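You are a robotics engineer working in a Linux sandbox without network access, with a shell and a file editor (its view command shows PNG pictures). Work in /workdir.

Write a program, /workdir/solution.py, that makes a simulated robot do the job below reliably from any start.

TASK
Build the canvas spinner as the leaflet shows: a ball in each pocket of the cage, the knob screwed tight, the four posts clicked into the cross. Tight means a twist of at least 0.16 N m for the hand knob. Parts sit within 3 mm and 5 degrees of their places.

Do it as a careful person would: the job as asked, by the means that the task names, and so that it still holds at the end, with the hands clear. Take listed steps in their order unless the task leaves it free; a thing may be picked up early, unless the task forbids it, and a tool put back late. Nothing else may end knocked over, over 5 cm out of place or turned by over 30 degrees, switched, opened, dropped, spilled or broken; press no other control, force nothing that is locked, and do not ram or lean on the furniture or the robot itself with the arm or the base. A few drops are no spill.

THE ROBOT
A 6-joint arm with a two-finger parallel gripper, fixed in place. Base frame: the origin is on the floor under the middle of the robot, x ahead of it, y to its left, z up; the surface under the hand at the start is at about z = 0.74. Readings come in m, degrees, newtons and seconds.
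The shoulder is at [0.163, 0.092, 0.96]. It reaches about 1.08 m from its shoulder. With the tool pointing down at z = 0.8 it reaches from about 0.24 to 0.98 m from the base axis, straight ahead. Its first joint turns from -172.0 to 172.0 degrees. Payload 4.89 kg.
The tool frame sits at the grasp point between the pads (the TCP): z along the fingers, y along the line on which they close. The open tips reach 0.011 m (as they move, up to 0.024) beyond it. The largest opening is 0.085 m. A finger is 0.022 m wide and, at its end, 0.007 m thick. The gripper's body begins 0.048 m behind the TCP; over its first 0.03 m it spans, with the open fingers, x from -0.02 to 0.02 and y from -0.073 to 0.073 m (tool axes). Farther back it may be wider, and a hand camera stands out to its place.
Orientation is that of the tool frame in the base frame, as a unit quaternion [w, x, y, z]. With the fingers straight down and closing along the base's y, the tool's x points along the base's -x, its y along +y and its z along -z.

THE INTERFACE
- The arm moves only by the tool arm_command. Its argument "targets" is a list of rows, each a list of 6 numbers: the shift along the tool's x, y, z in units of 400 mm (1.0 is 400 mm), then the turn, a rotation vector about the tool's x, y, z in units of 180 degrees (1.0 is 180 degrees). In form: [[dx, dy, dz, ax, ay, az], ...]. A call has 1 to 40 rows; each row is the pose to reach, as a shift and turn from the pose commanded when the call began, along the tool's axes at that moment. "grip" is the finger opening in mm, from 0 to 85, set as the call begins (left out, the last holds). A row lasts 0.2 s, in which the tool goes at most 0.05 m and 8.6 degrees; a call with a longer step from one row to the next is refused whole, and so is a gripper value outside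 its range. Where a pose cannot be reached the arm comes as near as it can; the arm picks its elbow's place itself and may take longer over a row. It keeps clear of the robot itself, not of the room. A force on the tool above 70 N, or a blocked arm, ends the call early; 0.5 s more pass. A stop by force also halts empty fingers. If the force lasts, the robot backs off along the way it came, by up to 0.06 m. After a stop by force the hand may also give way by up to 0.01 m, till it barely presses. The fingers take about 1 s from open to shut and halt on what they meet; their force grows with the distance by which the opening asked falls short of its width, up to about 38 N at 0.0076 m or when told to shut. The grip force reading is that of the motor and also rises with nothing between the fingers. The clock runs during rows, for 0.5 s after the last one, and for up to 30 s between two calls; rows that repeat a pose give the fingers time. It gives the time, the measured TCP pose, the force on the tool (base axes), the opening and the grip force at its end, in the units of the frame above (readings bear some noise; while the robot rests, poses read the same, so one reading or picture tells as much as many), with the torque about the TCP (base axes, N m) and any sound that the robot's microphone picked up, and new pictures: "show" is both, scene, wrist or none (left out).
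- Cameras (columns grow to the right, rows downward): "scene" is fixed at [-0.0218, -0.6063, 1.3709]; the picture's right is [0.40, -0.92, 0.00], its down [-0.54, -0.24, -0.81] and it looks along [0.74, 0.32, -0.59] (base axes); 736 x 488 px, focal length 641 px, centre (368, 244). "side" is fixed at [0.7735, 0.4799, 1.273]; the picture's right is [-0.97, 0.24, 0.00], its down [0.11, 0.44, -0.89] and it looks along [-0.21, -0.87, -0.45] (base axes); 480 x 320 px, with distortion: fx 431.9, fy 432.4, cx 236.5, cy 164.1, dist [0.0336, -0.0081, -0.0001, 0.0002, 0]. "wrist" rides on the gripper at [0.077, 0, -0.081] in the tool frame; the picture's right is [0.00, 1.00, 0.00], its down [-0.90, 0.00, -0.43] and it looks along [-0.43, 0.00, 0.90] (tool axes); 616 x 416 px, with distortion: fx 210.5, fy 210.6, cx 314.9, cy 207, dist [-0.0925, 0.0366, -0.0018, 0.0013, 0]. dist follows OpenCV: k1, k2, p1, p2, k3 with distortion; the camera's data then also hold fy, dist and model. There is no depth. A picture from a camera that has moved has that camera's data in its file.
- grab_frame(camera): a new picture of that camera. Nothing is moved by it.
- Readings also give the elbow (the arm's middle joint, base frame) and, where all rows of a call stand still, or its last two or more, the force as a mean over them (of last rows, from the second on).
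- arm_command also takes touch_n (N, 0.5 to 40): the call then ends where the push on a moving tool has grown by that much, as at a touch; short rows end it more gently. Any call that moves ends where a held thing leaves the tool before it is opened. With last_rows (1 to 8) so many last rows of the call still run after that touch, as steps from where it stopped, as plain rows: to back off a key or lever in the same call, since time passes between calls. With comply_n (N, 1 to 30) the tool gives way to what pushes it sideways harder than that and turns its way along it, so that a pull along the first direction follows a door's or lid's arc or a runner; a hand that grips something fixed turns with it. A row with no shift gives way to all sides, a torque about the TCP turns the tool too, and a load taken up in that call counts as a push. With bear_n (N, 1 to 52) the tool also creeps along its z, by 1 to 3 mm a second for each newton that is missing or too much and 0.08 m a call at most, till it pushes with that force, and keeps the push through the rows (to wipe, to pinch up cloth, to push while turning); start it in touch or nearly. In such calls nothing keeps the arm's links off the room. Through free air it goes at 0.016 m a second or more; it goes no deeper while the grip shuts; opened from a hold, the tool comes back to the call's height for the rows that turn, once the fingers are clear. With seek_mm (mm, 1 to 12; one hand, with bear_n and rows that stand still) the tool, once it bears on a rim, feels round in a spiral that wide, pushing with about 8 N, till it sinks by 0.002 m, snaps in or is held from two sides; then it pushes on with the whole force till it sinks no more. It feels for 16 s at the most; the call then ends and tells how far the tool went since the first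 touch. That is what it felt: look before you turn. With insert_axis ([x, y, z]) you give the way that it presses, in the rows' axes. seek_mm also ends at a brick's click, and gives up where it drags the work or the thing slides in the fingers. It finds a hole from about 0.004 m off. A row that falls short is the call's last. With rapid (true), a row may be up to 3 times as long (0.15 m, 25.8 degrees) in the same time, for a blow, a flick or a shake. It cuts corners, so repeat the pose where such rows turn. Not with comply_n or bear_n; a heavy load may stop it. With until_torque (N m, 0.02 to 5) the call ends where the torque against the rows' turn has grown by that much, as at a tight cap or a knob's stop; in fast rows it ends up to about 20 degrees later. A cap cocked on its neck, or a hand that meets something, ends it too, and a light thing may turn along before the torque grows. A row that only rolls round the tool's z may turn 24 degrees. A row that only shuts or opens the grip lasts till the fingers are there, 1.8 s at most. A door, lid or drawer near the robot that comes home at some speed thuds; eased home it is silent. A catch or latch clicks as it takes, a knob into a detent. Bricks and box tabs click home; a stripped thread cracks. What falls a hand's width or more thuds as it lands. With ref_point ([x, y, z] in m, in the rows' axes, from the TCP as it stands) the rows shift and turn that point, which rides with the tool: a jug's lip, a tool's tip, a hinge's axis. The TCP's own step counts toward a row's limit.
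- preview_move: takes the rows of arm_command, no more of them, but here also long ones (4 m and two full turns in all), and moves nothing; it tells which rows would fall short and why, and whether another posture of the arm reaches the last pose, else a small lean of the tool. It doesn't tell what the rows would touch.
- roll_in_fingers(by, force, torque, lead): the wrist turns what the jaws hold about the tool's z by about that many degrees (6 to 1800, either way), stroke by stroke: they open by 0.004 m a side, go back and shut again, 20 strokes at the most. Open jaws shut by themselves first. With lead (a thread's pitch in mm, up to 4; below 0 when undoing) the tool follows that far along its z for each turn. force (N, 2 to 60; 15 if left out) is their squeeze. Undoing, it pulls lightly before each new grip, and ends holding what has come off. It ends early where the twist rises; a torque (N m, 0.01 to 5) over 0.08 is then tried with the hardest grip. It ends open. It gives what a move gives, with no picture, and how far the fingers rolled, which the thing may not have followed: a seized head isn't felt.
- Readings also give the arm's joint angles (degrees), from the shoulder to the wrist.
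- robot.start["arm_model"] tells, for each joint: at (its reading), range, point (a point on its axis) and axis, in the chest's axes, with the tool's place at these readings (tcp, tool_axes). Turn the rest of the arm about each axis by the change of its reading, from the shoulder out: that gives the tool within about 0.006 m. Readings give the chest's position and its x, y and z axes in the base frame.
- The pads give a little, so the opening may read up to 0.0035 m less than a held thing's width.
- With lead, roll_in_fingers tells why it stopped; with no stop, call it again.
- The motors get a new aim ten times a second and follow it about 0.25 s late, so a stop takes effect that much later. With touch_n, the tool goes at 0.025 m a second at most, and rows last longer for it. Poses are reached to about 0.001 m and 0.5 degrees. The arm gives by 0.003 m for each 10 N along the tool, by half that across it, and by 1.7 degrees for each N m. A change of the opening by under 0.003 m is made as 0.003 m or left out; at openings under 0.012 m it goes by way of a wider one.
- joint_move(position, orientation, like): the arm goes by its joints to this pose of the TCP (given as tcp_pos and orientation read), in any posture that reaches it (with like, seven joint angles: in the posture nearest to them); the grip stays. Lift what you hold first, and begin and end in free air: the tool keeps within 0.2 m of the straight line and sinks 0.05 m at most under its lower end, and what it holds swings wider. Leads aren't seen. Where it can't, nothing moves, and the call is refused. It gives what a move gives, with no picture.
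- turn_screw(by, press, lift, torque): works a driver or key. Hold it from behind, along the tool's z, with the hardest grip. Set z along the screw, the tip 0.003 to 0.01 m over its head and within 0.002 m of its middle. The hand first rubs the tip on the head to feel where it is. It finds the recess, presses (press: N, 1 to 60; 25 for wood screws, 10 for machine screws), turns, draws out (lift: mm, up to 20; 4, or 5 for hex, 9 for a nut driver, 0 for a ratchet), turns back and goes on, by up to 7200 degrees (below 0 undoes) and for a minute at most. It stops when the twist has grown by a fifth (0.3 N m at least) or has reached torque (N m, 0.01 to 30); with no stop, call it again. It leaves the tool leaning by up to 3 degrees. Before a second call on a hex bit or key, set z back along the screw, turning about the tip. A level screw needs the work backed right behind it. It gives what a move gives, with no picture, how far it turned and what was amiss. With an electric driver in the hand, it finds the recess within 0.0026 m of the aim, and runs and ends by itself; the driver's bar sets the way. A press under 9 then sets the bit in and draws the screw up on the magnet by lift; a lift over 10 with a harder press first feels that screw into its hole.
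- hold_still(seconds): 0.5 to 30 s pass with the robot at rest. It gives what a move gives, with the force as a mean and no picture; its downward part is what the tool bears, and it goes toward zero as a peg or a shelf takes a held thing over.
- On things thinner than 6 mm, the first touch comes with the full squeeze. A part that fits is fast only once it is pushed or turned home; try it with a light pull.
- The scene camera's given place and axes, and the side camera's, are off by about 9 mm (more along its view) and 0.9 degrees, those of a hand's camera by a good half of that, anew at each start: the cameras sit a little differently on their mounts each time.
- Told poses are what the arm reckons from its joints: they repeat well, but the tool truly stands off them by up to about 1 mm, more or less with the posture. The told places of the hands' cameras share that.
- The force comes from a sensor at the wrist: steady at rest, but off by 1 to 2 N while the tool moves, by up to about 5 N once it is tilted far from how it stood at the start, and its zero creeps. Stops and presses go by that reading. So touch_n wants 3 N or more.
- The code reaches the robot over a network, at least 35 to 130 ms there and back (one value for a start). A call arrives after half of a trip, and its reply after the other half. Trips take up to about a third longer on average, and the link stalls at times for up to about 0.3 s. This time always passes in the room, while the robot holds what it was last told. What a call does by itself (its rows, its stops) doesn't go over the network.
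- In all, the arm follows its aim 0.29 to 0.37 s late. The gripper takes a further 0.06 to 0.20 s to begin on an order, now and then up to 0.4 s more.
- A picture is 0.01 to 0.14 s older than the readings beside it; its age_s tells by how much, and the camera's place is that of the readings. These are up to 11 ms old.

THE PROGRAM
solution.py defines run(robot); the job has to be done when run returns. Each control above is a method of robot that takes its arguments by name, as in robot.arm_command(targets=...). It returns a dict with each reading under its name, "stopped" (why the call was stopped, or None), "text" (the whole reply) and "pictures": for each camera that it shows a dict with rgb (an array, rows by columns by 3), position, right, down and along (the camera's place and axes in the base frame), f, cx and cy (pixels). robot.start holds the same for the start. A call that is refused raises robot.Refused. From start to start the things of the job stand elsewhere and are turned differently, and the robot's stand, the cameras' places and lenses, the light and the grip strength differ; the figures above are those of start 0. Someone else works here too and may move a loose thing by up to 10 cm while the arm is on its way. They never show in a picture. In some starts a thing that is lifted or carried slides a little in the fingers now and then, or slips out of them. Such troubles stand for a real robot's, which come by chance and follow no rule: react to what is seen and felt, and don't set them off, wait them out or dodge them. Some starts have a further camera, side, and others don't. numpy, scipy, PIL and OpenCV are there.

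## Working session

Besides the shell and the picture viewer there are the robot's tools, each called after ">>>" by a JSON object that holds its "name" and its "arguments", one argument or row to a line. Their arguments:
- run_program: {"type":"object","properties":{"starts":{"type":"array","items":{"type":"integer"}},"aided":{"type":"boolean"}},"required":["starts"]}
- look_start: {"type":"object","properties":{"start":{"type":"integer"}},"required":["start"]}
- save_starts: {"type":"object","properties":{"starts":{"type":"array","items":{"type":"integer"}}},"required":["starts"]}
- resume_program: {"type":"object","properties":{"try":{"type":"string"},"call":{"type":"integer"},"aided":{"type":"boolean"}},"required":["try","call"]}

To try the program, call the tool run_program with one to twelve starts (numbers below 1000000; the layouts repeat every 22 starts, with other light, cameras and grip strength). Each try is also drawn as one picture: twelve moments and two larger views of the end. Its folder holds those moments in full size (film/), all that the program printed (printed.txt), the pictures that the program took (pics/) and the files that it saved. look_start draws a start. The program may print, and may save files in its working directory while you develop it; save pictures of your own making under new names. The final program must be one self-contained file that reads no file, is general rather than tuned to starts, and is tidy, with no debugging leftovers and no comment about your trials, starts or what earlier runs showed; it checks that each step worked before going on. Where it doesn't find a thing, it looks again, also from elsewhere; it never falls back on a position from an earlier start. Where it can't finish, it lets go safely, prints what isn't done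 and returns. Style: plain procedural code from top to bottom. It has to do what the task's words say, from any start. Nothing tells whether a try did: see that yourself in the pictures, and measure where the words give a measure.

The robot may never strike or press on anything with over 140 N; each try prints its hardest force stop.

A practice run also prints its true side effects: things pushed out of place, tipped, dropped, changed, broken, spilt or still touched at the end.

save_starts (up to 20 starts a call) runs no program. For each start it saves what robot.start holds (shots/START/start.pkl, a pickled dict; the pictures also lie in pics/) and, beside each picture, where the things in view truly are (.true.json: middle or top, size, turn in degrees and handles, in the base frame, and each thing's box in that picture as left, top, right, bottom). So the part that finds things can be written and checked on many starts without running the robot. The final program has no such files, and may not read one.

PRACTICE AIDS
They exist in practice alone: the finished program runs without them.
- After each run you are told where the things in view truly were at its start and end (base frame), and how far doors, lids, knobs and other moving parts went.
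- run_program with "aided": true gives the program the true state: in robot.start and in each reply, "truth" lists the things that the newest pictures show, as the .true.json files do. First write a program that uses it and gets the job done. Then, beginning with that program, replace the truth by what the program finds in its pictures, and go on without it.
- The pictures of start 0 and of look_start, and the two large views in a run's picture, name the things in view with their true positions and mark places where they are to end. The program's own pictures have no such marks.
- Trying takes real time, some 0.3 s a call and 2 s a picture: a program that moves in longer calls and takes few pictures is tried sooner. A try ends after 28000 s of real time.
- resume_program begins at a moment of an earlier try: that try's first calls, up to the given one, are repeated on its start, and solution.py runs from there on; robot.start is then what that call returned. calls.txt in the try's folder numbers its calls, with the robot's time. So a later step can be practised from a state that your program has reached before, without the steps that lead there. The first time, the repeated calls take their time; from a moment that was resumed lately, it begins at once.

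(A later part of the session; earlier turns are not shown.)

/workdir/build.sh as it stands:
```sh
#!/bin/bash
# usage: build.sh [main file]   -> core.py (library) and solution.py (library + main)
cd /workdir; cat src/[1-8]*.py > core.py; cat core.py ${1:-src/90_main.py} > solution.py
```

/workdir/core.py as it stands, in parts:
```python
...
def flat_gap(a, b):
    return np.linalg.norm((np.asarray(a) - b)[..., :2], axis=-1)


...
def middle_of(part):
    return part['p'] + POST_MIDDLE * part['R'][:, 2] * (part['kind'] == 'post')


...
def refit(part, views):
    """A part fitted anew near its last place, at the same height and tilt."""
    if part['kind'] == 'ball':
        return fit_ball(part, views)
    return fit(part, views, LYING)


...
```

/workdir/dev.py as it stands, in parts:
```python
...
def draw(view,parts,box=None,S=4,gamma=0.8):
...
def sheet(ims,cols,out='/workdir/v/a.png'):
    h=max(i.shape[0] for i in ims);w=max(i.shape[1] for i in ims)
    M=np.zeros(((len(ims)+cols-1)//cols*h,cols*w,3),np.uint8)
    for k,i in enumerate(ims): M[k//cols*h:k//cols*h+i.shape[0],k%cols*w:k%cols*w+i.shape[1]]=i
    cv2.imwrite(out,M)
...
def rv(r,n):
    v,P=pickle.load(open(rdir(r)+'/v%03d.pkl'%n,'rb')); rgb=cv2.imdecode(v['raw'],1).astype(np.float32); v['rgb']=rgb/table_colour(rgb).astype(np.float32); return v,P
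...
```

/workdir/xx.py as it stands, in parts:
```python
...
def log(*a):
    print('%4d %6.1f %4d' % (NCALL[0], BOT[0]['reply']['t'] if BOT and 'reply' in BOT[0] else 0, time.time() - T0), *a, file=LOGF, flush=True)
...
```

>>> {"name": "run_program", "arguments": {
  "starts": [238,241,240,243,244,245,246,247],
  "aided": true
}}

```text
start 238: the program ran to its end; ended at 1018 s after 382 calls; force stops 0; side effects: none; picture: runs/018_start238/film.png
truly, at the start (base frame, m): spinner foot middle [0.062, 0.687, 0.778], turned 45.0 degrees; ball cage middle [-0.174, 0.68, 0.748], turned -111.0 degrees; spinner cross middle [-0.023, 0.503, 0.752], turned 90.0 degrees; steel ball middle [0.221, 0.718, 0.749], turned -78.0 degrees; steel ball middle [-0.01, 0.765, 0.749], turned -99.0 degrees; steel ball middle [0.066, 0.793, 0.749], turned 58.0 degrees; steel ball middle [0.147, 0.588, 0.749], turned -37.0 degrees; steel ball middle [0.037, 0.933, 0.749], turned -11.0 degrees; hand knob middle [-0.022, 0.846, 0.747], turned 179.0 degrees; canvas post middle [0.308, 0.795, 0.749], turned -70.0 degrees; canvas post middle [0.189, 0.64, 0.749], turned 16.0 degrees; canvas post middle [0.065, 0.85, 0.749], turned -91.0 degrees; canvas post middle [0.289, 0.704, 0.749], turned -108.0 degrees; label card middle [-0.283, 0.311, 0.911], turned 45.0 degrees; date stamp middle [-0.375, 0.474, 0.948], turned 45.0 degrees
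truly, at the end (base frame, m): spinner foot middle [0.062, 0.687, 0.778], turned 45.0 degrees; ball cage middle [0.062, 0.687, 0.77], turned -117.0 degrees; spinner cross middle [0.063, 0.687, 0.793], turned 104.0 degrees; steel ball middle [0.092, 0.716, 0.771], turned -78.0 degrees; steel ball middle [0.098, 0.668, 0.771], turned -111.0 degrees; steel ball middle [0.044, 0.723, 0.771], turned 70.0 degrees; steel ball middle [0.024, 0.681, 0.771], turned -29.0 degrees; steel ball middle [0.056, 0.648, 0.771], turned -34.0 degrees; hand knob middle [0.062, 0.687, 0.813], turned 179.0 degrees; canvas post middle [0.146, 0.708, 0.808], turned -33.0 degrees; canvas post middle [-0.021, 0.666, 0.808], turned 140.0 degrees; canvas post middle [0.084, 0.604, 0.808], turned 23.0 degrees; canvas post middle [0.041, 0.77, 0.808], turned 5.0 degrees; parts board middle [0.197, 0.822, 0.746], turned 45.0 degrees; spinner leaflet middle [-0.181, 0.93, 0.873], turned 45.0 degrees; yellow t-shirt middle [0.385, 0.904, 0.762], its own corners (two of the hem, then the upper outer ends) [[0.366, 0.852, 0.743], [0.384, 0.911, 0.742], [0.452, 0.883, 0.741], [0.273, 0.954, 0.741]], the middle of its top edge [0.393, 0.961, 0.742], 22% lying open
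Setback: the fingers met something over the post
The spinner is built.

start 241: the program ran to its end; ended at 1102 s after 402 calls; force stops 0; side effects: none; picture: runs/018_start241/film.png
truly, at the start (base frame, m): spinner foot middle [0.062, 0.758, 0.778], turned 45.0 degrees; ball cage middle [-0.157, 0.785, 0.748], turned 42.0 degrees; spinner cross middle [-0.062, 0.585, 0.752], turned 120.0 degrees; steel ball middle [0.165, 0.867, 0.762], turned -141.0 degrees; steel ball middle [0.23, 0.67, 0.749], turned -26.0 degrees; steel ball middle [-0.033, 0.864, 0.749], turned 93.0 degrees; steel ball middle [0.203, 0.714, 0.749], turned 51.0 degrees; steel ball middle [0.088, 0.884, 0.749], turned -159.0 degrees; hand knob middle [0.272, 0.894, 0.755], turned -30.0 degrees; canvas post middle [0.112, 0.644, 0.749], turned 75.0 degrees; canvas post middle [-0.066, 0.893, 0.749], turned 126.0 degrees; canvas post middle [0.012, 0.974, 0.749], turned 107.0 degrees; canvas post middle [0.331, 0.776, 0.749], turned -36.0 degrees
truly, at the end (base frame, m): spinner foot middle [0.062, 0.758, 0.778], turned 45.0 degrees; ball cage middle [0.062, 0.758, 0.77], turned 39.0 degrees; spinner cross middle [0.062, 0.758, 0.793], turned 135.0 degrees; steel ball middle [0.101, 0.748, 0.771], turned -125.0 degrees; steel ball middle [0.064, 0.719, 0.771], turned 7.0 degrees; steel ball middle [0.023, 0.744, 0.771], turned 128.0 degrees; steel ball middle [0.084, 0.792, 0.771], turned 94.0 degrees; steel ball middle [0.037, 0.789, 0.771], turned -120.0 degrees; hand knob middle [0.062, 0.758, 0.813], turned 36.0 degrees; canvas post middle [0.123, 0.818, 0.808], turned 9.0 degrees; canvas post middle [0.001, 0.819, 0.808], turned -169.0 degrees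; canvas post middle [0.122, 0.697, 0.808], turned 23.0 degrees; canvas post middle [0.001, 0.697, 0.808], turned -21.0 degrees; parts board middle [0.197, 0.892, 0.746], turned 45.0 degrees; spinner leaflet middle [-0.181, 1.001, 0.873], turned 45.0 degrees; yellow t-shirt middle [0.385, 0.975, 0.762], its own corners (two of the hem, then the upper outer ends) [[0.366, 0.923, 0.743], [0.384, 0.982, 0.742], [0.452, 0.954, 0.741], [0.273, 1.025, 0.741]], the middle of its top edge [0.393, 1.032, 0.742], 22% lying open
truly, parts that move: top sink unit drawer slides from 0 (shut) to 475 (open) mm: 0 at the start, 0 to 0 on the way, 0 at the end
Setback: the cage slipped out of the fingers
Setback: the arm was stopped on its way: stopped in row 16: the held thing left the tool; the commanded pose is now the measured one
The spinner is built.

start 240: the program ran to its end; ended at 1083 s after 404 calls; force stops 0; side effects: none; picture: runs/018_start240/film.png
truly, at the start (base frame, m): spinner foot middle [0.077, 0.608, 0.778], turned 48.0 degrees; ball cage middle [-0.202, 0.584, 0.748], turned 50.0 degrees; spinner cross middle [-0.023, 0.433, 0.752], turned 90.0 degrees; steel ball middle [0.262, 0.595, 0.749], turned 65.0 degrees; steel ball middle [-0.088, 0.731, 0.749], turned -148.0 degrees; steel ball middle [0.131, 0.702, 0.749], turned -146.0 degrees; steel ball middle [-0.008, 0.762, 0.749], turned -2.0 degrees; steel ball middle [-0.117, 0.642, 0.749], turned -178.0 degrees; hand knob middle [0.076, 0.894, 0.747], turned -61.0 degrees; canvas post middle [0.337, 0.637, 0.749], turned 142.0 degrees; canvas post middle [-0.023, 0.674, 0.749], turned 141.0 degrees; canvas post middle [0.028, 0.833, 0.749], turned 66.0 degrees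; canvas post middle [0.203, 0.517, 0.749], turned 163.0 degrees; parts board middle [0.197, 0.751, 0.746], turned 45.0 degrees; yellow t-shirt middle [0.385, 0.833, 0.762], its own corners (two of the hem, then the upper outer ends) [[0.366, 0.781, 0.743], [0.384, 0.84, 0.742], [0.452, 0.813, 0.741], [0.273, 0.884, 0.741]], the middle of its top edge [0.393, 0.89, 0.742], 22% lying open
truly, at the end (base frame, m): spinner foot middle [0.077, 0.608, 0.778], turned 48.0 degrees; ball cage middle [0.077, 0.608, 0.77], turned 27.0 degrees; spinner cross middle [0.077, 0.608, 0.793], turned 15.0 degrees; steel ball middle [0.112, 0.591, 0.771], turned 99.0 degrees; steel ball middle [0.059, 0.644, 0.771], turned -105.0 degrees; steel ball middle [0.071, 0.57, 0.771], turned -111.0 degrees; steel ball middle [0.038, 0.603, 0.771], turned 37.0 degrees; steel ball middle [0.106, 0.638, 0.771], turned -146.0 degrees; hand knob middle [0.077, 0.608, 0.813], turned -61.0 degrees; canvas post middle [0.16, 0.631, 0.808], turned -108.0 degrees; canvas post middle [-0.006, 0.585, 0.808], turned 160.0 degrees; canvas post middle [0.099, 0.525, 0.808], turned -81.0 degrees; canvas post middle [0.054, 0.691, 0.808], turned 22.0 degrees; parts board middle [0.197, 0.751, 0.746], turned 45.0 degrees; spinner leaflet middle [-0.168, 0.869, 0.873], turned 45.0 degrees; yellow t-shirt middle [0.385, 0.833, 0.762], its own corners (two of the hem, then the upper outer ends) [[0.366, 0.781, 0.743], [0.384, 0.84, 0.742], [0.452, 0.813, 0.741], [0.273, 0.884, 0.741]], the middle of its top edge [0.393, 0.89, 0.742], 22% lying open
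truly, parts that move: top sink unit drawer slides from 0 (shut) to 475 (open) mm: 0 at the start, 0 to 0 on the way, 0 at the end
Setback: the arm was stopped on its way: injected slip
Setback: the arm was stopped on its way: injected slip
Setback: the post has moved
The spinner is built.

start 243: the program ran to its end; ended at 1083 s after 352 calls; force stops 0; side effects: none; picture: runs/018_start243/film.png
truly, at the start (base frame, m): spinner foot middle [0.052, 0.794, 0.778], turned -40.0 degrees; ball cage middle [-0.126, 0.686, 0.748], turned 71.0 degrees; spinner cross middle [0.006, 0.509, 0.752], turned 144.0 degrees; steel ball middle [0.117, 0.906, 0.762], turned -48.0 degrees; steel ball middle [0.158, 0.709, 0.749], turned 105.0 degrees; steel ball middle [0.24, 0.693, 0.749], turned 35.0 degrees; steel ball middle [0.202, 0.65, 0.749], turned -27.0 degrees; steel ball middle [0.39, 0.759, 0.749], turned 9.0 degrees; hand knob middle [0.165, 0.621, 0.747], turned 6.0 degrees; canvas post middle [0.329, 0.72, 0.749], turned -79.0 degrees; canvas post middle [-0.004, 0.909, 0.749], turned 171.0 degrees; canvas post middle [0.089, 0.977, 0.749], turned -87.0 degrees; canvas post middle [0.425, 0.806, 0.749], turned 143.0 degrees
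truly, at the end (base frame, m): spinner foot middle [0.052, 0.794, 0.778], turned -40.0 degrees; ball cage middle [0.051, 0.795, 0.77], turned 54.0 degrees; spinner cross middle [0.052, 0.794, 0.793], turned 60.0 degrees; steel ball middle [0.092, 0.795, 0.771], turned -3.0 degrees; steel ball middle [0.019, 0.771, 0.771], turned 142.0 degrees; steel ball middle [0.018, 0.819, 0.771], turned 30.0 degrees; steel ball middle [0.064, 0.834, 0.771], turned 14.0 degrees; steel ball middle [0.064, 0.757, 0.771], turned 41.0 degrees; hand knob middle [0.052, 0.794, 0.813], turned 4.0 degrees; canvas post middle [0.329, 0.72, 0.749], turned -79.0 degrees; canvas post middle [-0.004, 0.909, 0.749], turned 171.0 degrees; canvas post middle [0.167, 0.675, 0.749], turned -1.0 degrees; canvas post middle [0.255, 0.67, 0.749], turned -91.0 degrees; spinner leaflet middle [-0.145, 0.966, 0.873], turned 45.0 degrees; parts board middle [0.218, 0.853, 0.746], turned 50.0 degrees; blue cloth middle [0.263, 1.065, 0.757], its own corners [[0.238, 1.076, 0.741], [0.284, 1.181, 0.763], [0.218, 1.049, 0.767], [0.224, 0.95, 0.742]], 31% lying open
truly, parts that move: top sink unit drawer slides from 0 (shut) to 475 (open) mm: 0 at the start, 0 to 0 on the way, 0 at the end; bottom right small drawer cabinet drawer slides from 0 (shut) to 125 (open) mm: 0 at the start, 0 to 0 on the way, 0 at the end
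Setback: the arm was stopped on its way: injected slip
Setback: the post has moved
Setback: the post has moved
Setback: the post has moved
Setback: the post has moved
Setback: the post has moved
Setback: the post has moved
Setback: the post has moved
Setback: the post has moved
Setback: the post has moved
Not done: post

start 244: the program ran to its end; ended at 917 s after 352 calls; force stops 0; side effects: none; picture: runs/018_start244/film.png
truly, at the start (base frame, m): spinner foot middle [0.534, 0.328, 0.778], turned -89.0 degrees; ball cage middle [0.289, 0.517, 0.748], turned 94.0 degrees; spinner cross middle [0.338, 0.302, 0.752], turned 178.0 degrees; steel ball middle [0.386, 0.539, 0.749], turned -152.0 degrees; steel ball middle [0.577, 0.651, 0.749], turned -140.0 degrees; steel ball middle [0.641, 0.277, 0.749], turned 69.0 degrees; steel ball middle [0.461, 0.586, 0.749], turned 28.0 degrees; steel ball middle [0.356, 0.625, 0.749], turned -56.0 degrees; hand knob middle [0.58, 0.583, 0.747], turned 29.0 degrees; canvas post middle [0.577, 0.474, 0.749], turned 169.0 degrees; canvas post middle [0.723, 0.264, 0.749], turned -130.0 degrees; canvas post middle [0.471, 0.505, 0.749], turned -54.0 degrees; canvas post middle [0.493, 0.439, 0.749], turned 83.0 degrees; parts board middle [0.67, 0.442, 0.746], turned 0.0 degrees
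truly, at the end (base frame, m): spinner foot middle [0.534, 0.328, 0.778], turned -89.0 degrees; ball cage middle [0.535, 0.328, 0.77], turned 73.0 degrees; spinner cross middle [0.534, 0.328, 0.793], turned 136.0 degrees; steel ball middle [0.559, 0.296, 0.771], turned -157.0 degrees; steel ball middle [0.513, 0.296, 0.771], turned -178.0 degrees; steel ball middle [0.498, 0.34, 0.771], turned 118.0 degrees; steel ball middle [0.534, 0.367, 0.771], turned -8.0 degrees; steel ball middle [0.572, 0.34, 0.771], turned -25.0 degrees; hand knob middle [0.534, 0.328, 0.813], turned 29.0 degrees; canvas post middle [0.474, 0.266, 0.808], turned -59.0 degrees; canvas post middle [0.594, 0.389, 0.808], turned 100.0 degrees; canvas post middle [0.595, 0.268, 0.808], turned -41.0 degrees; canvas post middle [0.472, 0.388, 0.808], turned 91.0 degrees; parts board middle [0.67, 0.442, 0.746], turned 0.0 degrees; yellow t-shirt middle [0.862, 0.367, 0.762], its own corners (two of the hem, then the upper outer ends) [[0.811, 0.344, 0.743], [0.866, 0.373, 0.742], [0.894, 0.305, 0.741], [0.818, 0.482, 0.741]], the middle of its top edge [0.907, 0.402, 0.742], 22% lying open; blue cloth middle [0.839, 0.567, 0.757], its own corners [[0.829, 0.593, 0.741], [0.937, 0.634, 0.763], [0.796, 0.587, 0.767], [0.73, 0.513, 0.742]], 31% lying open
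Setback: the ball slipped out of the fingers
Setback: the arm was stopped on its way: injected slip
Setback: the post slipped out of the fingers
The spinner is built.

start 245: the program ran to its end; ended at 856 s after 383 calls; force stops 0; side effects: none; picture: runs/018_start245/film.png
truly, at the start (base frame, m): spinner foot middle [0.624, 0.438, 0.778], turned -3.0 degrees; ball cage middle [0.407, 0.607, 0.748], turned 16.0 degrees; spinner cross middle [0.381, 0.368, 0.752], turned 44.0 degrees; steel ball middle [0.635, 0.323, 0.749], turned -155.0 degrees; steel ball middle [0.567, 0.271, 0.749], turned -92.0 degrees; steel ball middle [0.772, 0.585, 0.749], turned 127.0 degrees; steel ball middle [0.614, 0.55, 0.749], turned -37.0 degrees; steel ball middle [0.736, 0.29, 0.749], turned 152.0 degrees; hand knob middle [0.749, 0.649, 0.747], turned 67.0 degrees; canvas post middle [0.532, 0.61, 0.749], turned -125.0 degrees; canvas post middle [0.618, 0.601, 0.749], turned -71.0 degrees; canvas post middle [0.661, 0.259, 0.749], turned 8.0 degrees; canvas post middle [0.682, 0.595, 0.749], turned 72.0 degrees; label card middle [0.07, 0.42, 0.911], turned 0.0 degrees; date stamp middle [0.12, 0.6, 0.948], turned 0.0 degrees
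truly, at the end (base frame, m): spinner foot middle [0.624, 0.438, 0.778], turned -3.0 degrees; ball cage middle [0.624, 0.439, 0.77], turned -6.0 degrees; spinner cross middle [0.625, 0.438, 0.793], turned 60.0 degrees; steel ball middle [0.644, 0.405, 0.771], turned -125.0 degrees; steel ball middle [0.63, 0.478, 0.771], turned -84.0 degrees; steel ball middle [0.597, 0.409, 0.771], turned 85.0 degrees; steel ball middle [0.588, 0.456, 0.771], turned -2.0 degrees; steel ball middle [0.663, 0.446, 0.771], turned -122.0 degrees; hand knob middle [0.47, 0.458, 0.747], turned -35.0 degrees; canvas post middle [0.532, 0.61, 0.749], turned -125.0 degrees; canvas post middle [0.618, 0.601, 0.749], turned -71.0 degrees; canvas post middle [0.661, 0.259, 0.749], turned 8.0 degrees; canvas post middle [0.682, 0.595, 0.749], turned 72.0 degrees; parts board middle [0.77, 0.442, 0.746], turned 0.0 degrees; spinner leaflet middle [0.58, 0.786, 0.873], turned 0.0 degrees; date stamp middle [0.12, 0.6, 0.948], turned 0.0 degrees
Setback: the cage slipped out of the fingers
Setback: the arm was stopped on its way: injected slip
Setback: the knob has moved
Setback: the knob is not where it was seen
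Setback: the knob is not where it was seen
Setback: the knob has moved
Setback: the knob did not go into its place
Setback: the knob has moved
Setback: the knob is not where it was seen
Setback: the fingers did not close on the knob
Not done: knob, post

start 246: the program ran to its end; ended at 935 s after 345 calls; force stops 0; side effects: none; picture: runs/018_start246/film.png
truly, at the start (base frame, m): spinner foot middle [0.22, 0.695, 0.778], turned 1.0 degrees; ball cage middle [0.035, 0.839, 0.748], turned 2.0 degrees; spinner cross middle [0.04, 0.622, 0.752], turned 45.0 degrees; steel ball middle [0.268, 0.572, 0.749], turned 42.0 degrees; steel ball middle [0.372, 0.523, 0.749], turned -33.0 degrees; steel ball middle [0.339, 0.761, 0.749], turned 157.0 degrees; steel ball middle [0.148, 0.813, 0.749], turned 113.0 degrees; steel ball middle [0.197, 0.843, 0.749], turned 163.0 degrees; hand knob middle [0.481, 0.661, 0.755], turned -33.0 degrees; canvas post middle [0.341, 0.594, 0.749], turned 18.0 degrees; canvas post middle [0.473, 0.528, 0.749], turned -104.0 degrees; canvas post middle [0.287, 0.826, 0.749], turned 4.0 degrees; canvas post middle [0.128, 0.871, 0.749], turned 60.0 degrees; parts board middle [0.428, 0.697, 0.746], turned 0.0 degrees; yellow t-shirt middle [0.612, 0.617, 0.762], its own corners (two of the hem, then the upper outer ends) [[0.561, 0.594, 0.743], [0.616, 0.623, 0.742], [0.644, 0.555, 0.741], [0.568, 0.732, 0.741]], the middle of its top edge [0.657, 0.652, 0.742], 22% lying open
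truly, at the end (base frame, m): spinner foot middle [0.22, 0.695, 0.778], turned 1.0 degrees; ball cage middle [0.22, 0.696, 0.77], turned -3.0 degrees; spinner cross middle [0.22, 0.695, 0.793], turned 12.0 degrees; steel ball middle [0.242, 0.661, 0.771], turned -1.0 degrees; steel ball middle [0.26, 0.706, 0.771], turned -63.0 degrees; steel ball middle [0.184, 0.71, 0.771], turned 135.0 degrees; steel ball middle [0.222, 0.736, 0.771], turned 80.0 degrees; steel ball middle [0.193, 0.664, 0.771], turned 123.0 degrees; hand knob middle [0.22, 0.695, 0.813], turned -26.0 degrees; canvas post middle [0.304, 0.713, 0.808], turned -3.0 degrees; canvas post middle [0.238, 0.611, 0.808], turned 5.0 degrees; canvas post middle [0.136, 0.677, 0.808], turned 141.0 degrees; canvas post middle [0.202, 0.779, 0.808], turned -11.0 degrees; parts board middle [0.428, 0.697, 0.746], turned 0.0 degrees; spinner leaflet middle [0.23, 1.036, 0.873], turned 0.0 degrees; blue cloth middle [0.589, 0.817, 0.757], its own corners [[0.579, 0.842, 0.741], [0.687, 0.884, 0.763], [0.546, 0.837, 0.767], [0.48, 0.763, 0.742]], 31% lying open
Setback: the cross slipped out of the fingers
The spinner is built.

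start 247: the program ran to its end; ended at 969 s after 377 calls; force stops 0; side effects: none; picture: runs/018_start247/film.png
truly, at the start (base frame, m): spinner foot middle [0.488, 0.418, 0.778], turned 10.0 degrees; ball cage middle [0.363, 0.607, 0.748], turned 10.0 degrees; spinner cross middle [0.29, 0.372, 0.752], turned 45.0 degrees; steel ball middle [0.468, 0.246, 0.749], turned -99.0 degrees; steel ball middle [0.629, 0.454, 0.762], turned 66.0 degrees; steel ball middle [0.695, 0.596, 0.749], turned 1.0 degrees; steel ball middle [0.636, 0.38, 0.762], turned 159.0 degrees; steel ball middle [0.534, 0.256, 0.749], turned 88.0 degrees; hand knob middle [0.534, 0.628, 0.747], turned -112.0 degrees; canvas post middle [0.677, 0.274, 0.749], turned 160.0 degrees; canvas post middle [0.621, 0.627, 0.749], turned -88.0 degrees; canvas post middle [0.548, 0.557, 0.749], turned 82.0 degrees; canvas post middle [0.488, 0.561, 0.749], turned 160.0 degrees
truly, at the end (base frame, m): spinner foot middle [0.488, 0.418, 0.778], turned 10.0 degrees; ball cage middle [0.488, 0.418, 0.77], turned 12.0 degrees; spinner cross middle [0.488, 0.418, 0.793], turned 45.0 degrees; steel ball middle [0.448, 0.421, 0.771], turned -135.0 degrees; steel ball middle [0.519, 0.392, 0.771], turned 54.0 degrees; steel ball middle [0.472, 0.382, 0.771], turned -48.0 degrees; steel ball middle [0.479, 0.458, 0.771], turned 141.0 degrees; steel ball middle [0.523, 0.44, 0.771], turned 58.0 degrees; hand knob middle [0.488, 0.418, 0.813], turned -113.0 degrees; canvas post middle [0.549, 0.357, 0.808], turned -21.0 degrees; canvas post middle [0.427, 0.357, 0.808], turned -44.0 degrees; canvas post middle [0.549, 0.479, 0.808], turned 96.0 degrees; canvas post middle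 [0.427, 0.479, 0.808], turned 78.0 degrees; parts board middle [0.67, 0.442, 0.746], turned 0.0 degrees; yellow t-shirt middle [0.862, 0.367, 0.762], its own corners (two of the hem, then the upper outer ends) [[0.811, 0.344, 0.743], [0.866, 0.373, 0.742], [0.894, 0.305, 0.741], [0.818, 0.482, 0.741]], the middle of its top edge [0.907, 0.402, 0.742], 22% lying open; spinner leaflet middle [0.482, 0.784, 0.873], turned 0.0 degrees
Setback: the arm was stopped on its way: injected slip
Setback: the arm was stopped on its way: injected slip
The spinner is built.
```

```bash
cd /workdir; echo 238; grep -A14 -m1 "drawn" runs/018_start238/log.txt | cut -c1-170; echo 241; sed -n 3,16p runs/018_start241/log.txt | cut -c1-170; grep -B5 -A5 "left the tool" runs/018_start241/log.txt | sed -n 14,30p | cut -c1-170;  grep -A7 FAULT runs/018_start241/log.txt | cut -c1-130 | head -9; echo 243; grep -A16 -m1 "PLAN post" runs/018_start243/log.txt | cut -c1-170 | grep -v "seats\|spinner v"
```

```text
238
 302  809.1 1576   ! drawn post m0.77/88 e[6.5 1.8 0. ] t90 [0.4, 0.2, -0.1]
 304  812.2 1581  near v80 post m0.86/88 e[0.3 0.5 0. ] t90
 310  830.1 1628   ! drawn post m0.86/88 e[5.9 2.5 0. ] t90 [-0.2, -0.3, -0.4]
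 310  830.1 1629 PLAN post [0.3181 0.8009 0.749 ] cost 11.5 aside w18 tilt 0
 312  834.9 1635  near v81 post m0.82/85 e[-0.  0.  0.] t90
 312  834.9 1635  picked v81 post m0.82/85 e[-0.  0.  0.] t90 op 0.0248 0.0 NOT
 314  840.5 1642  near v82 post m0.95/88 e[ 0. -0.  0.] t90
 320  858.6 1703   ! drawn post m0.95/88 e[5.7 2.  0. ] t90 [0.1, 0.4, -1.0]
 320  858.6 1704 PLAN post [0.3219 0.8024 0.749 ] cost 11.6 aside w18 tilt 32
 322  863.6 1710  near v83 post m0.87/84 e[ 0.5 -0.1  0. ] t90
 324  873.4 1738 SETBACK in pick_up the fingers met something over the post view 83 [0.3189, 0.7968, 0.7708] 0.0248
 334  894.9 1772  spinner v87 True foot m0.94/275 e[0.1 0.  0. ] t0 cross m0.91/320 e[-0.1 -0.4 -0.2] t0
 334  894.9 1772  seats post 3 e[-0.3  0.2  0.4] t0
 334  894.9 1787 stock v87 foH0.92 caH0.93 baH0.00 baH0.00 baH0.00 baH0.00 baH0.00 crH0.92 knH0.00 poH0.00 poH0.00 poH0.00 bo0.90 po0.61 foot [0.0621 0.687  0.74  ]
 336  914.3 1808  near v88 post m0.85/87 e[0.6 0.5 0. ] t90
241
  32   65.5   85  seats cage 0
  32   65.5   91 stock v16 foH0.92 bo0.84 ca0.88 cr0.93 ba0.98 ba0.98 ba0.98 ba0.98 ba0.98 kn0.92 po0.82 po0.79 po0.77 po0.77 ba0.54 foot [0.0606 0.7582 0.74  ]
  32   65.5   93 PLAN cage [-0.1587  0.785   0.74  ] cost 1.7  w26 tilt 0
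  34   74.4  102  near v17 cage m0.92/116 e[-0.9 -0.5  0.5] t0
  39   88.0  121   ! None stopped in row 4: the held thing left the tool; the commanded pose is now the measured one [-0.1578, 0.7845, 0.7911] 0.0 
  39   88.0  121 SETBACK in check_hold the cage slipped out of the fingers view 18 [-0.1578, 0.7845, 0.7911] 0.0
  50  111.2  147  spinner v22 True foot m0.93/788 e[-1.3  0.2  0. ] t0
  50  111.2  147  seats cage 0
  50  111.2  154 stock v22 foH0.92 bo0.90 ca0.84 cr0.93 ba0.98 ba0.98 ba0.98 ba0.98 ba0.97 kn0.93 po0.82 po0.80 po0.79 po0.78 ba0.57 foot [0.0607 0.7582 0.74  ]
  50  111.2  155 PLAN cage [-0.1587  0.7849  0.74  ] cost 1.8  w26 tilt 0
  52  120.6  166  near v23 cage m0.88/112 e[-1.3 -0.6  0.5] t0
  57  134.4  185  picked v24 cage m0.83/71 e[-0.9 -0.3  0.5] t0 op 0.0241 44.5 
  59  138.9  194  held v25 cage m0.91/69 e[-1.2  0.6  0.6] t0 slid [-0.5  0.1 -0.3] [ 0.  -0.4 -4.3]
  59  138.9  194  spinner v25 True foot m0.88/81 e[-1.   0.1  0. ] t0
 310  893.8 1638  seats post 2 e[-1.7 -0.3  0. ] t0
 310  893.8 1639 PLAN post [0.3276 0.7767 0.749 ] cost 1.3  w18 tilt 32
 312  898.0 1644  near v84 post m0.84/82 e[-1.5 -0.4  0. ] t90
 317  911.0 1659  picked v85 post m0.74/84 e[-1.9  0.   0. ] t90 op 0.0179 44.6 
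 318  915.1 1665   ! thud stopped in row 16: the held thing left the tool; the commanded pose is now the measured one [0.2167, 0.7295, 0.8715] 0.0 
 318  915.1 1665 SETBACK in go_to the arm was stopped on its way: stopped in row 16: the held thing left the tool; the commanded pose is now the measured one view 85 [0.2
 328  938.4 1692  spinner v89 True foot m0.94/288 e[-1.4 -0.1  0. ] t0 cross m0.88/447 e[-1.7  0.4 -0.2] t0
 328  938.4 1692  seats post 2 e[-1.9 -0.2  0. ] t0
 328  938.4 1700 stock v89 foH0.92 caH0.89 baH0.00 baH0.00 baH0.00 baH0.00 baH0.00 crH0.87 knH0.00 poH0.00 poH0.00 bo0.96 po0.78 po0.78 foot [0.0606 0.7579 0.74  ]
 328  938.4 1700 PLAN post [0.1641 0.6489 0.749 ] cost 0.7 aside w18 tilt 0
 330  950.4 1712  near v90 post m0.80/86 e[-0.4  0.1  0. ] t90
243
 201  607.7 1155 PLAN post [0.4274 0.8061 0.749 ] cost 2.7 aside w44 tilt 0
 203  612.9 1161  near v63 post m0.88/88 e[0.  1.4 0. ] t90
 208  625.8 1184  picked v64 post m0.87/89 e[0.  1.6 0. ] t90 op 0.0448 37.9 
 213  642.9 1213 PLAN post [0.0877 0.981  0.749 ] cost 3.5 aside w18 tilt 20
 215  647.6 1219  near v65 post m0.79/85 e[-1.1  0.8  0. ] t90
 220  660.1 1236  picked v66 post m0.80/81 e[-1.3  1.7  0. ] t90 op 0.0179 38.8 
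 225  677.9 1264 PLAN post [-0.0049  0.9073  0.749 ] cost 4.7 aside w18 tilt 20
 227  682.0 1269  near v67 post m0.75/88 e[-0.4  0.6  0. ] t90
 230  691.5 1280 SETBACK in pick_up the post has moved view 68 [-0.006, 0.8991, 0.7682] 0.0315
 240  714.6 1316 stock v72 foH0.93 caH0.82 baH0.00 baH0.00 baH0.00 baH0.00 baH0.00 crH0.80 knH0.00 bo0.83 po0.75 po0.72 po0.70 po0.67 foot [0.0508 0.7948 0.74  ]
 240  714.6 1317 PLAN post [-0.0049  0.9073  0.749 ] cost 5.3 aside w18 tilt 20
 242  729.1 1332  near v73 post m0.82/85 e[-0.1  0.5  0. ] t90
 245  738.6 1344 SETBACK in pick_up the post has moved view 74 [-0.0057, 0.8992, 0.768] 0.0255
```

```bash
cd /workdir && ./build.sh; grep -A40 -m1 "FAULT ('knob" runs/018_start245/log.txt | grep -v "seats\|spinner v\|stock" | cut -c1-150 | head -16; grep -B4 -A1 "post slipped" runs/018_start244/log.txt | cut -c1-170;  cat > /tmp/a.py <<'E'
import sys; sys.path.insert(0,'/workdir')
from dev import *
import re
ims=[]
for n in 67,68:
  v,P=rv('018_start243',n); t=min([p for p in P if p['kind']=='post'],key=lambda p:flat_gap(p['p'],v['tool'][0])); s=refit(t,[v]); print(s['match'],s['count'],(middle_of(s)-middle_of(t))*1000,[x['centre'] for x in v['truth'] if 'post' in x['name']],t['p']+.0225*t['R'][:,2]); ims.append(draw(v,[s,t],136,3))
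L=open('/workdir/runs/018_start245/log.txt').read()
ns=[int(x) for x in re.findall(r'(?:near|picked) v(\d+) knob',L)][2:4]+[int(x) for x in re.findall(r'knob (?:has moved|is not where it was seen) view (\d+)',L)][:2]
for n in ns:
  v,P=rv('018_start245',n); t=[p for p in P if p['kind']=='knob'][0]; print(n,[(x['centre'],x['tilt']) for x in v['truth'] if 'knob' in x['name']],t['p'],t['R'][:,2]); ims.append(draw(v,[t],102,4))
sheet(ims,3)
E
python /tmp/a.py
```

```text
 170  371.2  535   ! FAULT ('knob', 1, 'carry') [0.7482 0.6399 0.7874]
 172  375.1  543   ! thud  [0.6144, 0.6201, 0.8696] 0.036 
 174  378.1  546 SETBACK in go_to the arm was stopped on its way: injected slip view 55 [0.6144, 0.6201, 0.8696] 0.0
 185  399.5  580 PLAN knob [0.5573 0.6461 0.747 ] cost 2.4  w28 tilt 0
 188  415.4  597  near v60 knob m0.96/79 e[-0.3  0.4  0. ] t180
 191  424.8  607 SETBACK in pick_up the knob has moved view 61 [0.5576, 0.6461, 0.7669] 0.0424
 201  446.0  639 PLAN knob [0.5579 0.6441 0.7501] cost 7.3 aside w28 tilt 34
 203  457.5  651  near v66 knob m0.74/68 e[ 0.8 -3.5  3.1] t180
 208  470.0  667  picked v67 knob m0.46/80 e[ 0.6 -3.1  3.1] t180 op 0.0284 44.9 
 213  485.9  696 PLAN knob [0.4205 0.5996 0.747 ] cost 0.1  w28 tilt 0
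 215  488.6  700 SETBACK in look_at the knob is not where it was seen view 68 [0.4203, 0.6003, 0.8627] 0.042
 225  510.6  735 PLAN knob [0.4205 0.5996 0.747 ] cost 0.1  w28 tilt 0
 227  524.3  748 SETBACK in look_at the knob is not where it was seen view 73 [0.4197, 0.5987, 0.848] 0.042
 237  543.9  776 PLAN knob [0.4261 0.5867 0.747 ] cost 0.3  w28 tilt 0
 239  553.5  786  near v78 knob m0.87/79 
 242  563.2  797 SETBACK in pick_up the knob has moved view 79 [0.4291, 0.5846, 0.766] 0.042
 248  703.6 1284  seats post 1 e[-0.4 -0.1  0.2] t0
 248  703.6 1284 PLAN post [0.4578 0.524  0.749 ] cost 1.6  w18 tilt 32
 251  711.5 1293  near v73 post m0.87/83 e[ 0.2  0.1 -0. ] t90
 256  724.2 1309   ! None stopped in row 4: the held thing left the tool; the commanded pose is now the measured one [0.4656, 0.5135, 0.7879] 0.0 
 256  724.2 1309 SETBACK in check_hold the post slipped out of the fingers view 74 [0.4656, 0.5135, 0.7879] 0.0
 267  746.1 1335  spinner v78 True foot m0.95/276 e[-0.2 -0.1  0. ] t0 cross m0.85/420 e[ 0.5 -0.   0. ] t0
0.6931818181818182 88 [ 0.0948 -0.0495 -0.    ] [[0.329, 0.72, 0.749], [-0.004, 0.909, 0.749], [0.167, 0.675, 0.749], [0.255, 0.67, 0.749]] [-0.0045  0.9098  0.749 ]
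0.0 0 [0. 0. 0.] [[0.329, 0.72, 0.749], [-0.004, 0.909, 0.749], [0.167, 0.675, 0.749], [0.255, 0.67, 0.749]] [-0.0044  0.9096  0.749 ]
60 [([0.558, 0.646, 0.747], 180)] [0.5573 0.6461 0.747 ] [ 0. -0.  1.]
66 [([0.558, 0.646, 0.747], 180)] [0.5579 0.6441 0.7501] [ 0.3745 -0.5858  0.7187]
61 [([0.558, 0.646, 0.747], 180)] [0.5577 0.6464 0.747 ] [0. 0. 1.]
68 [] [0.4205 0.5996 0.747 ] [0. 0. 1.]
```

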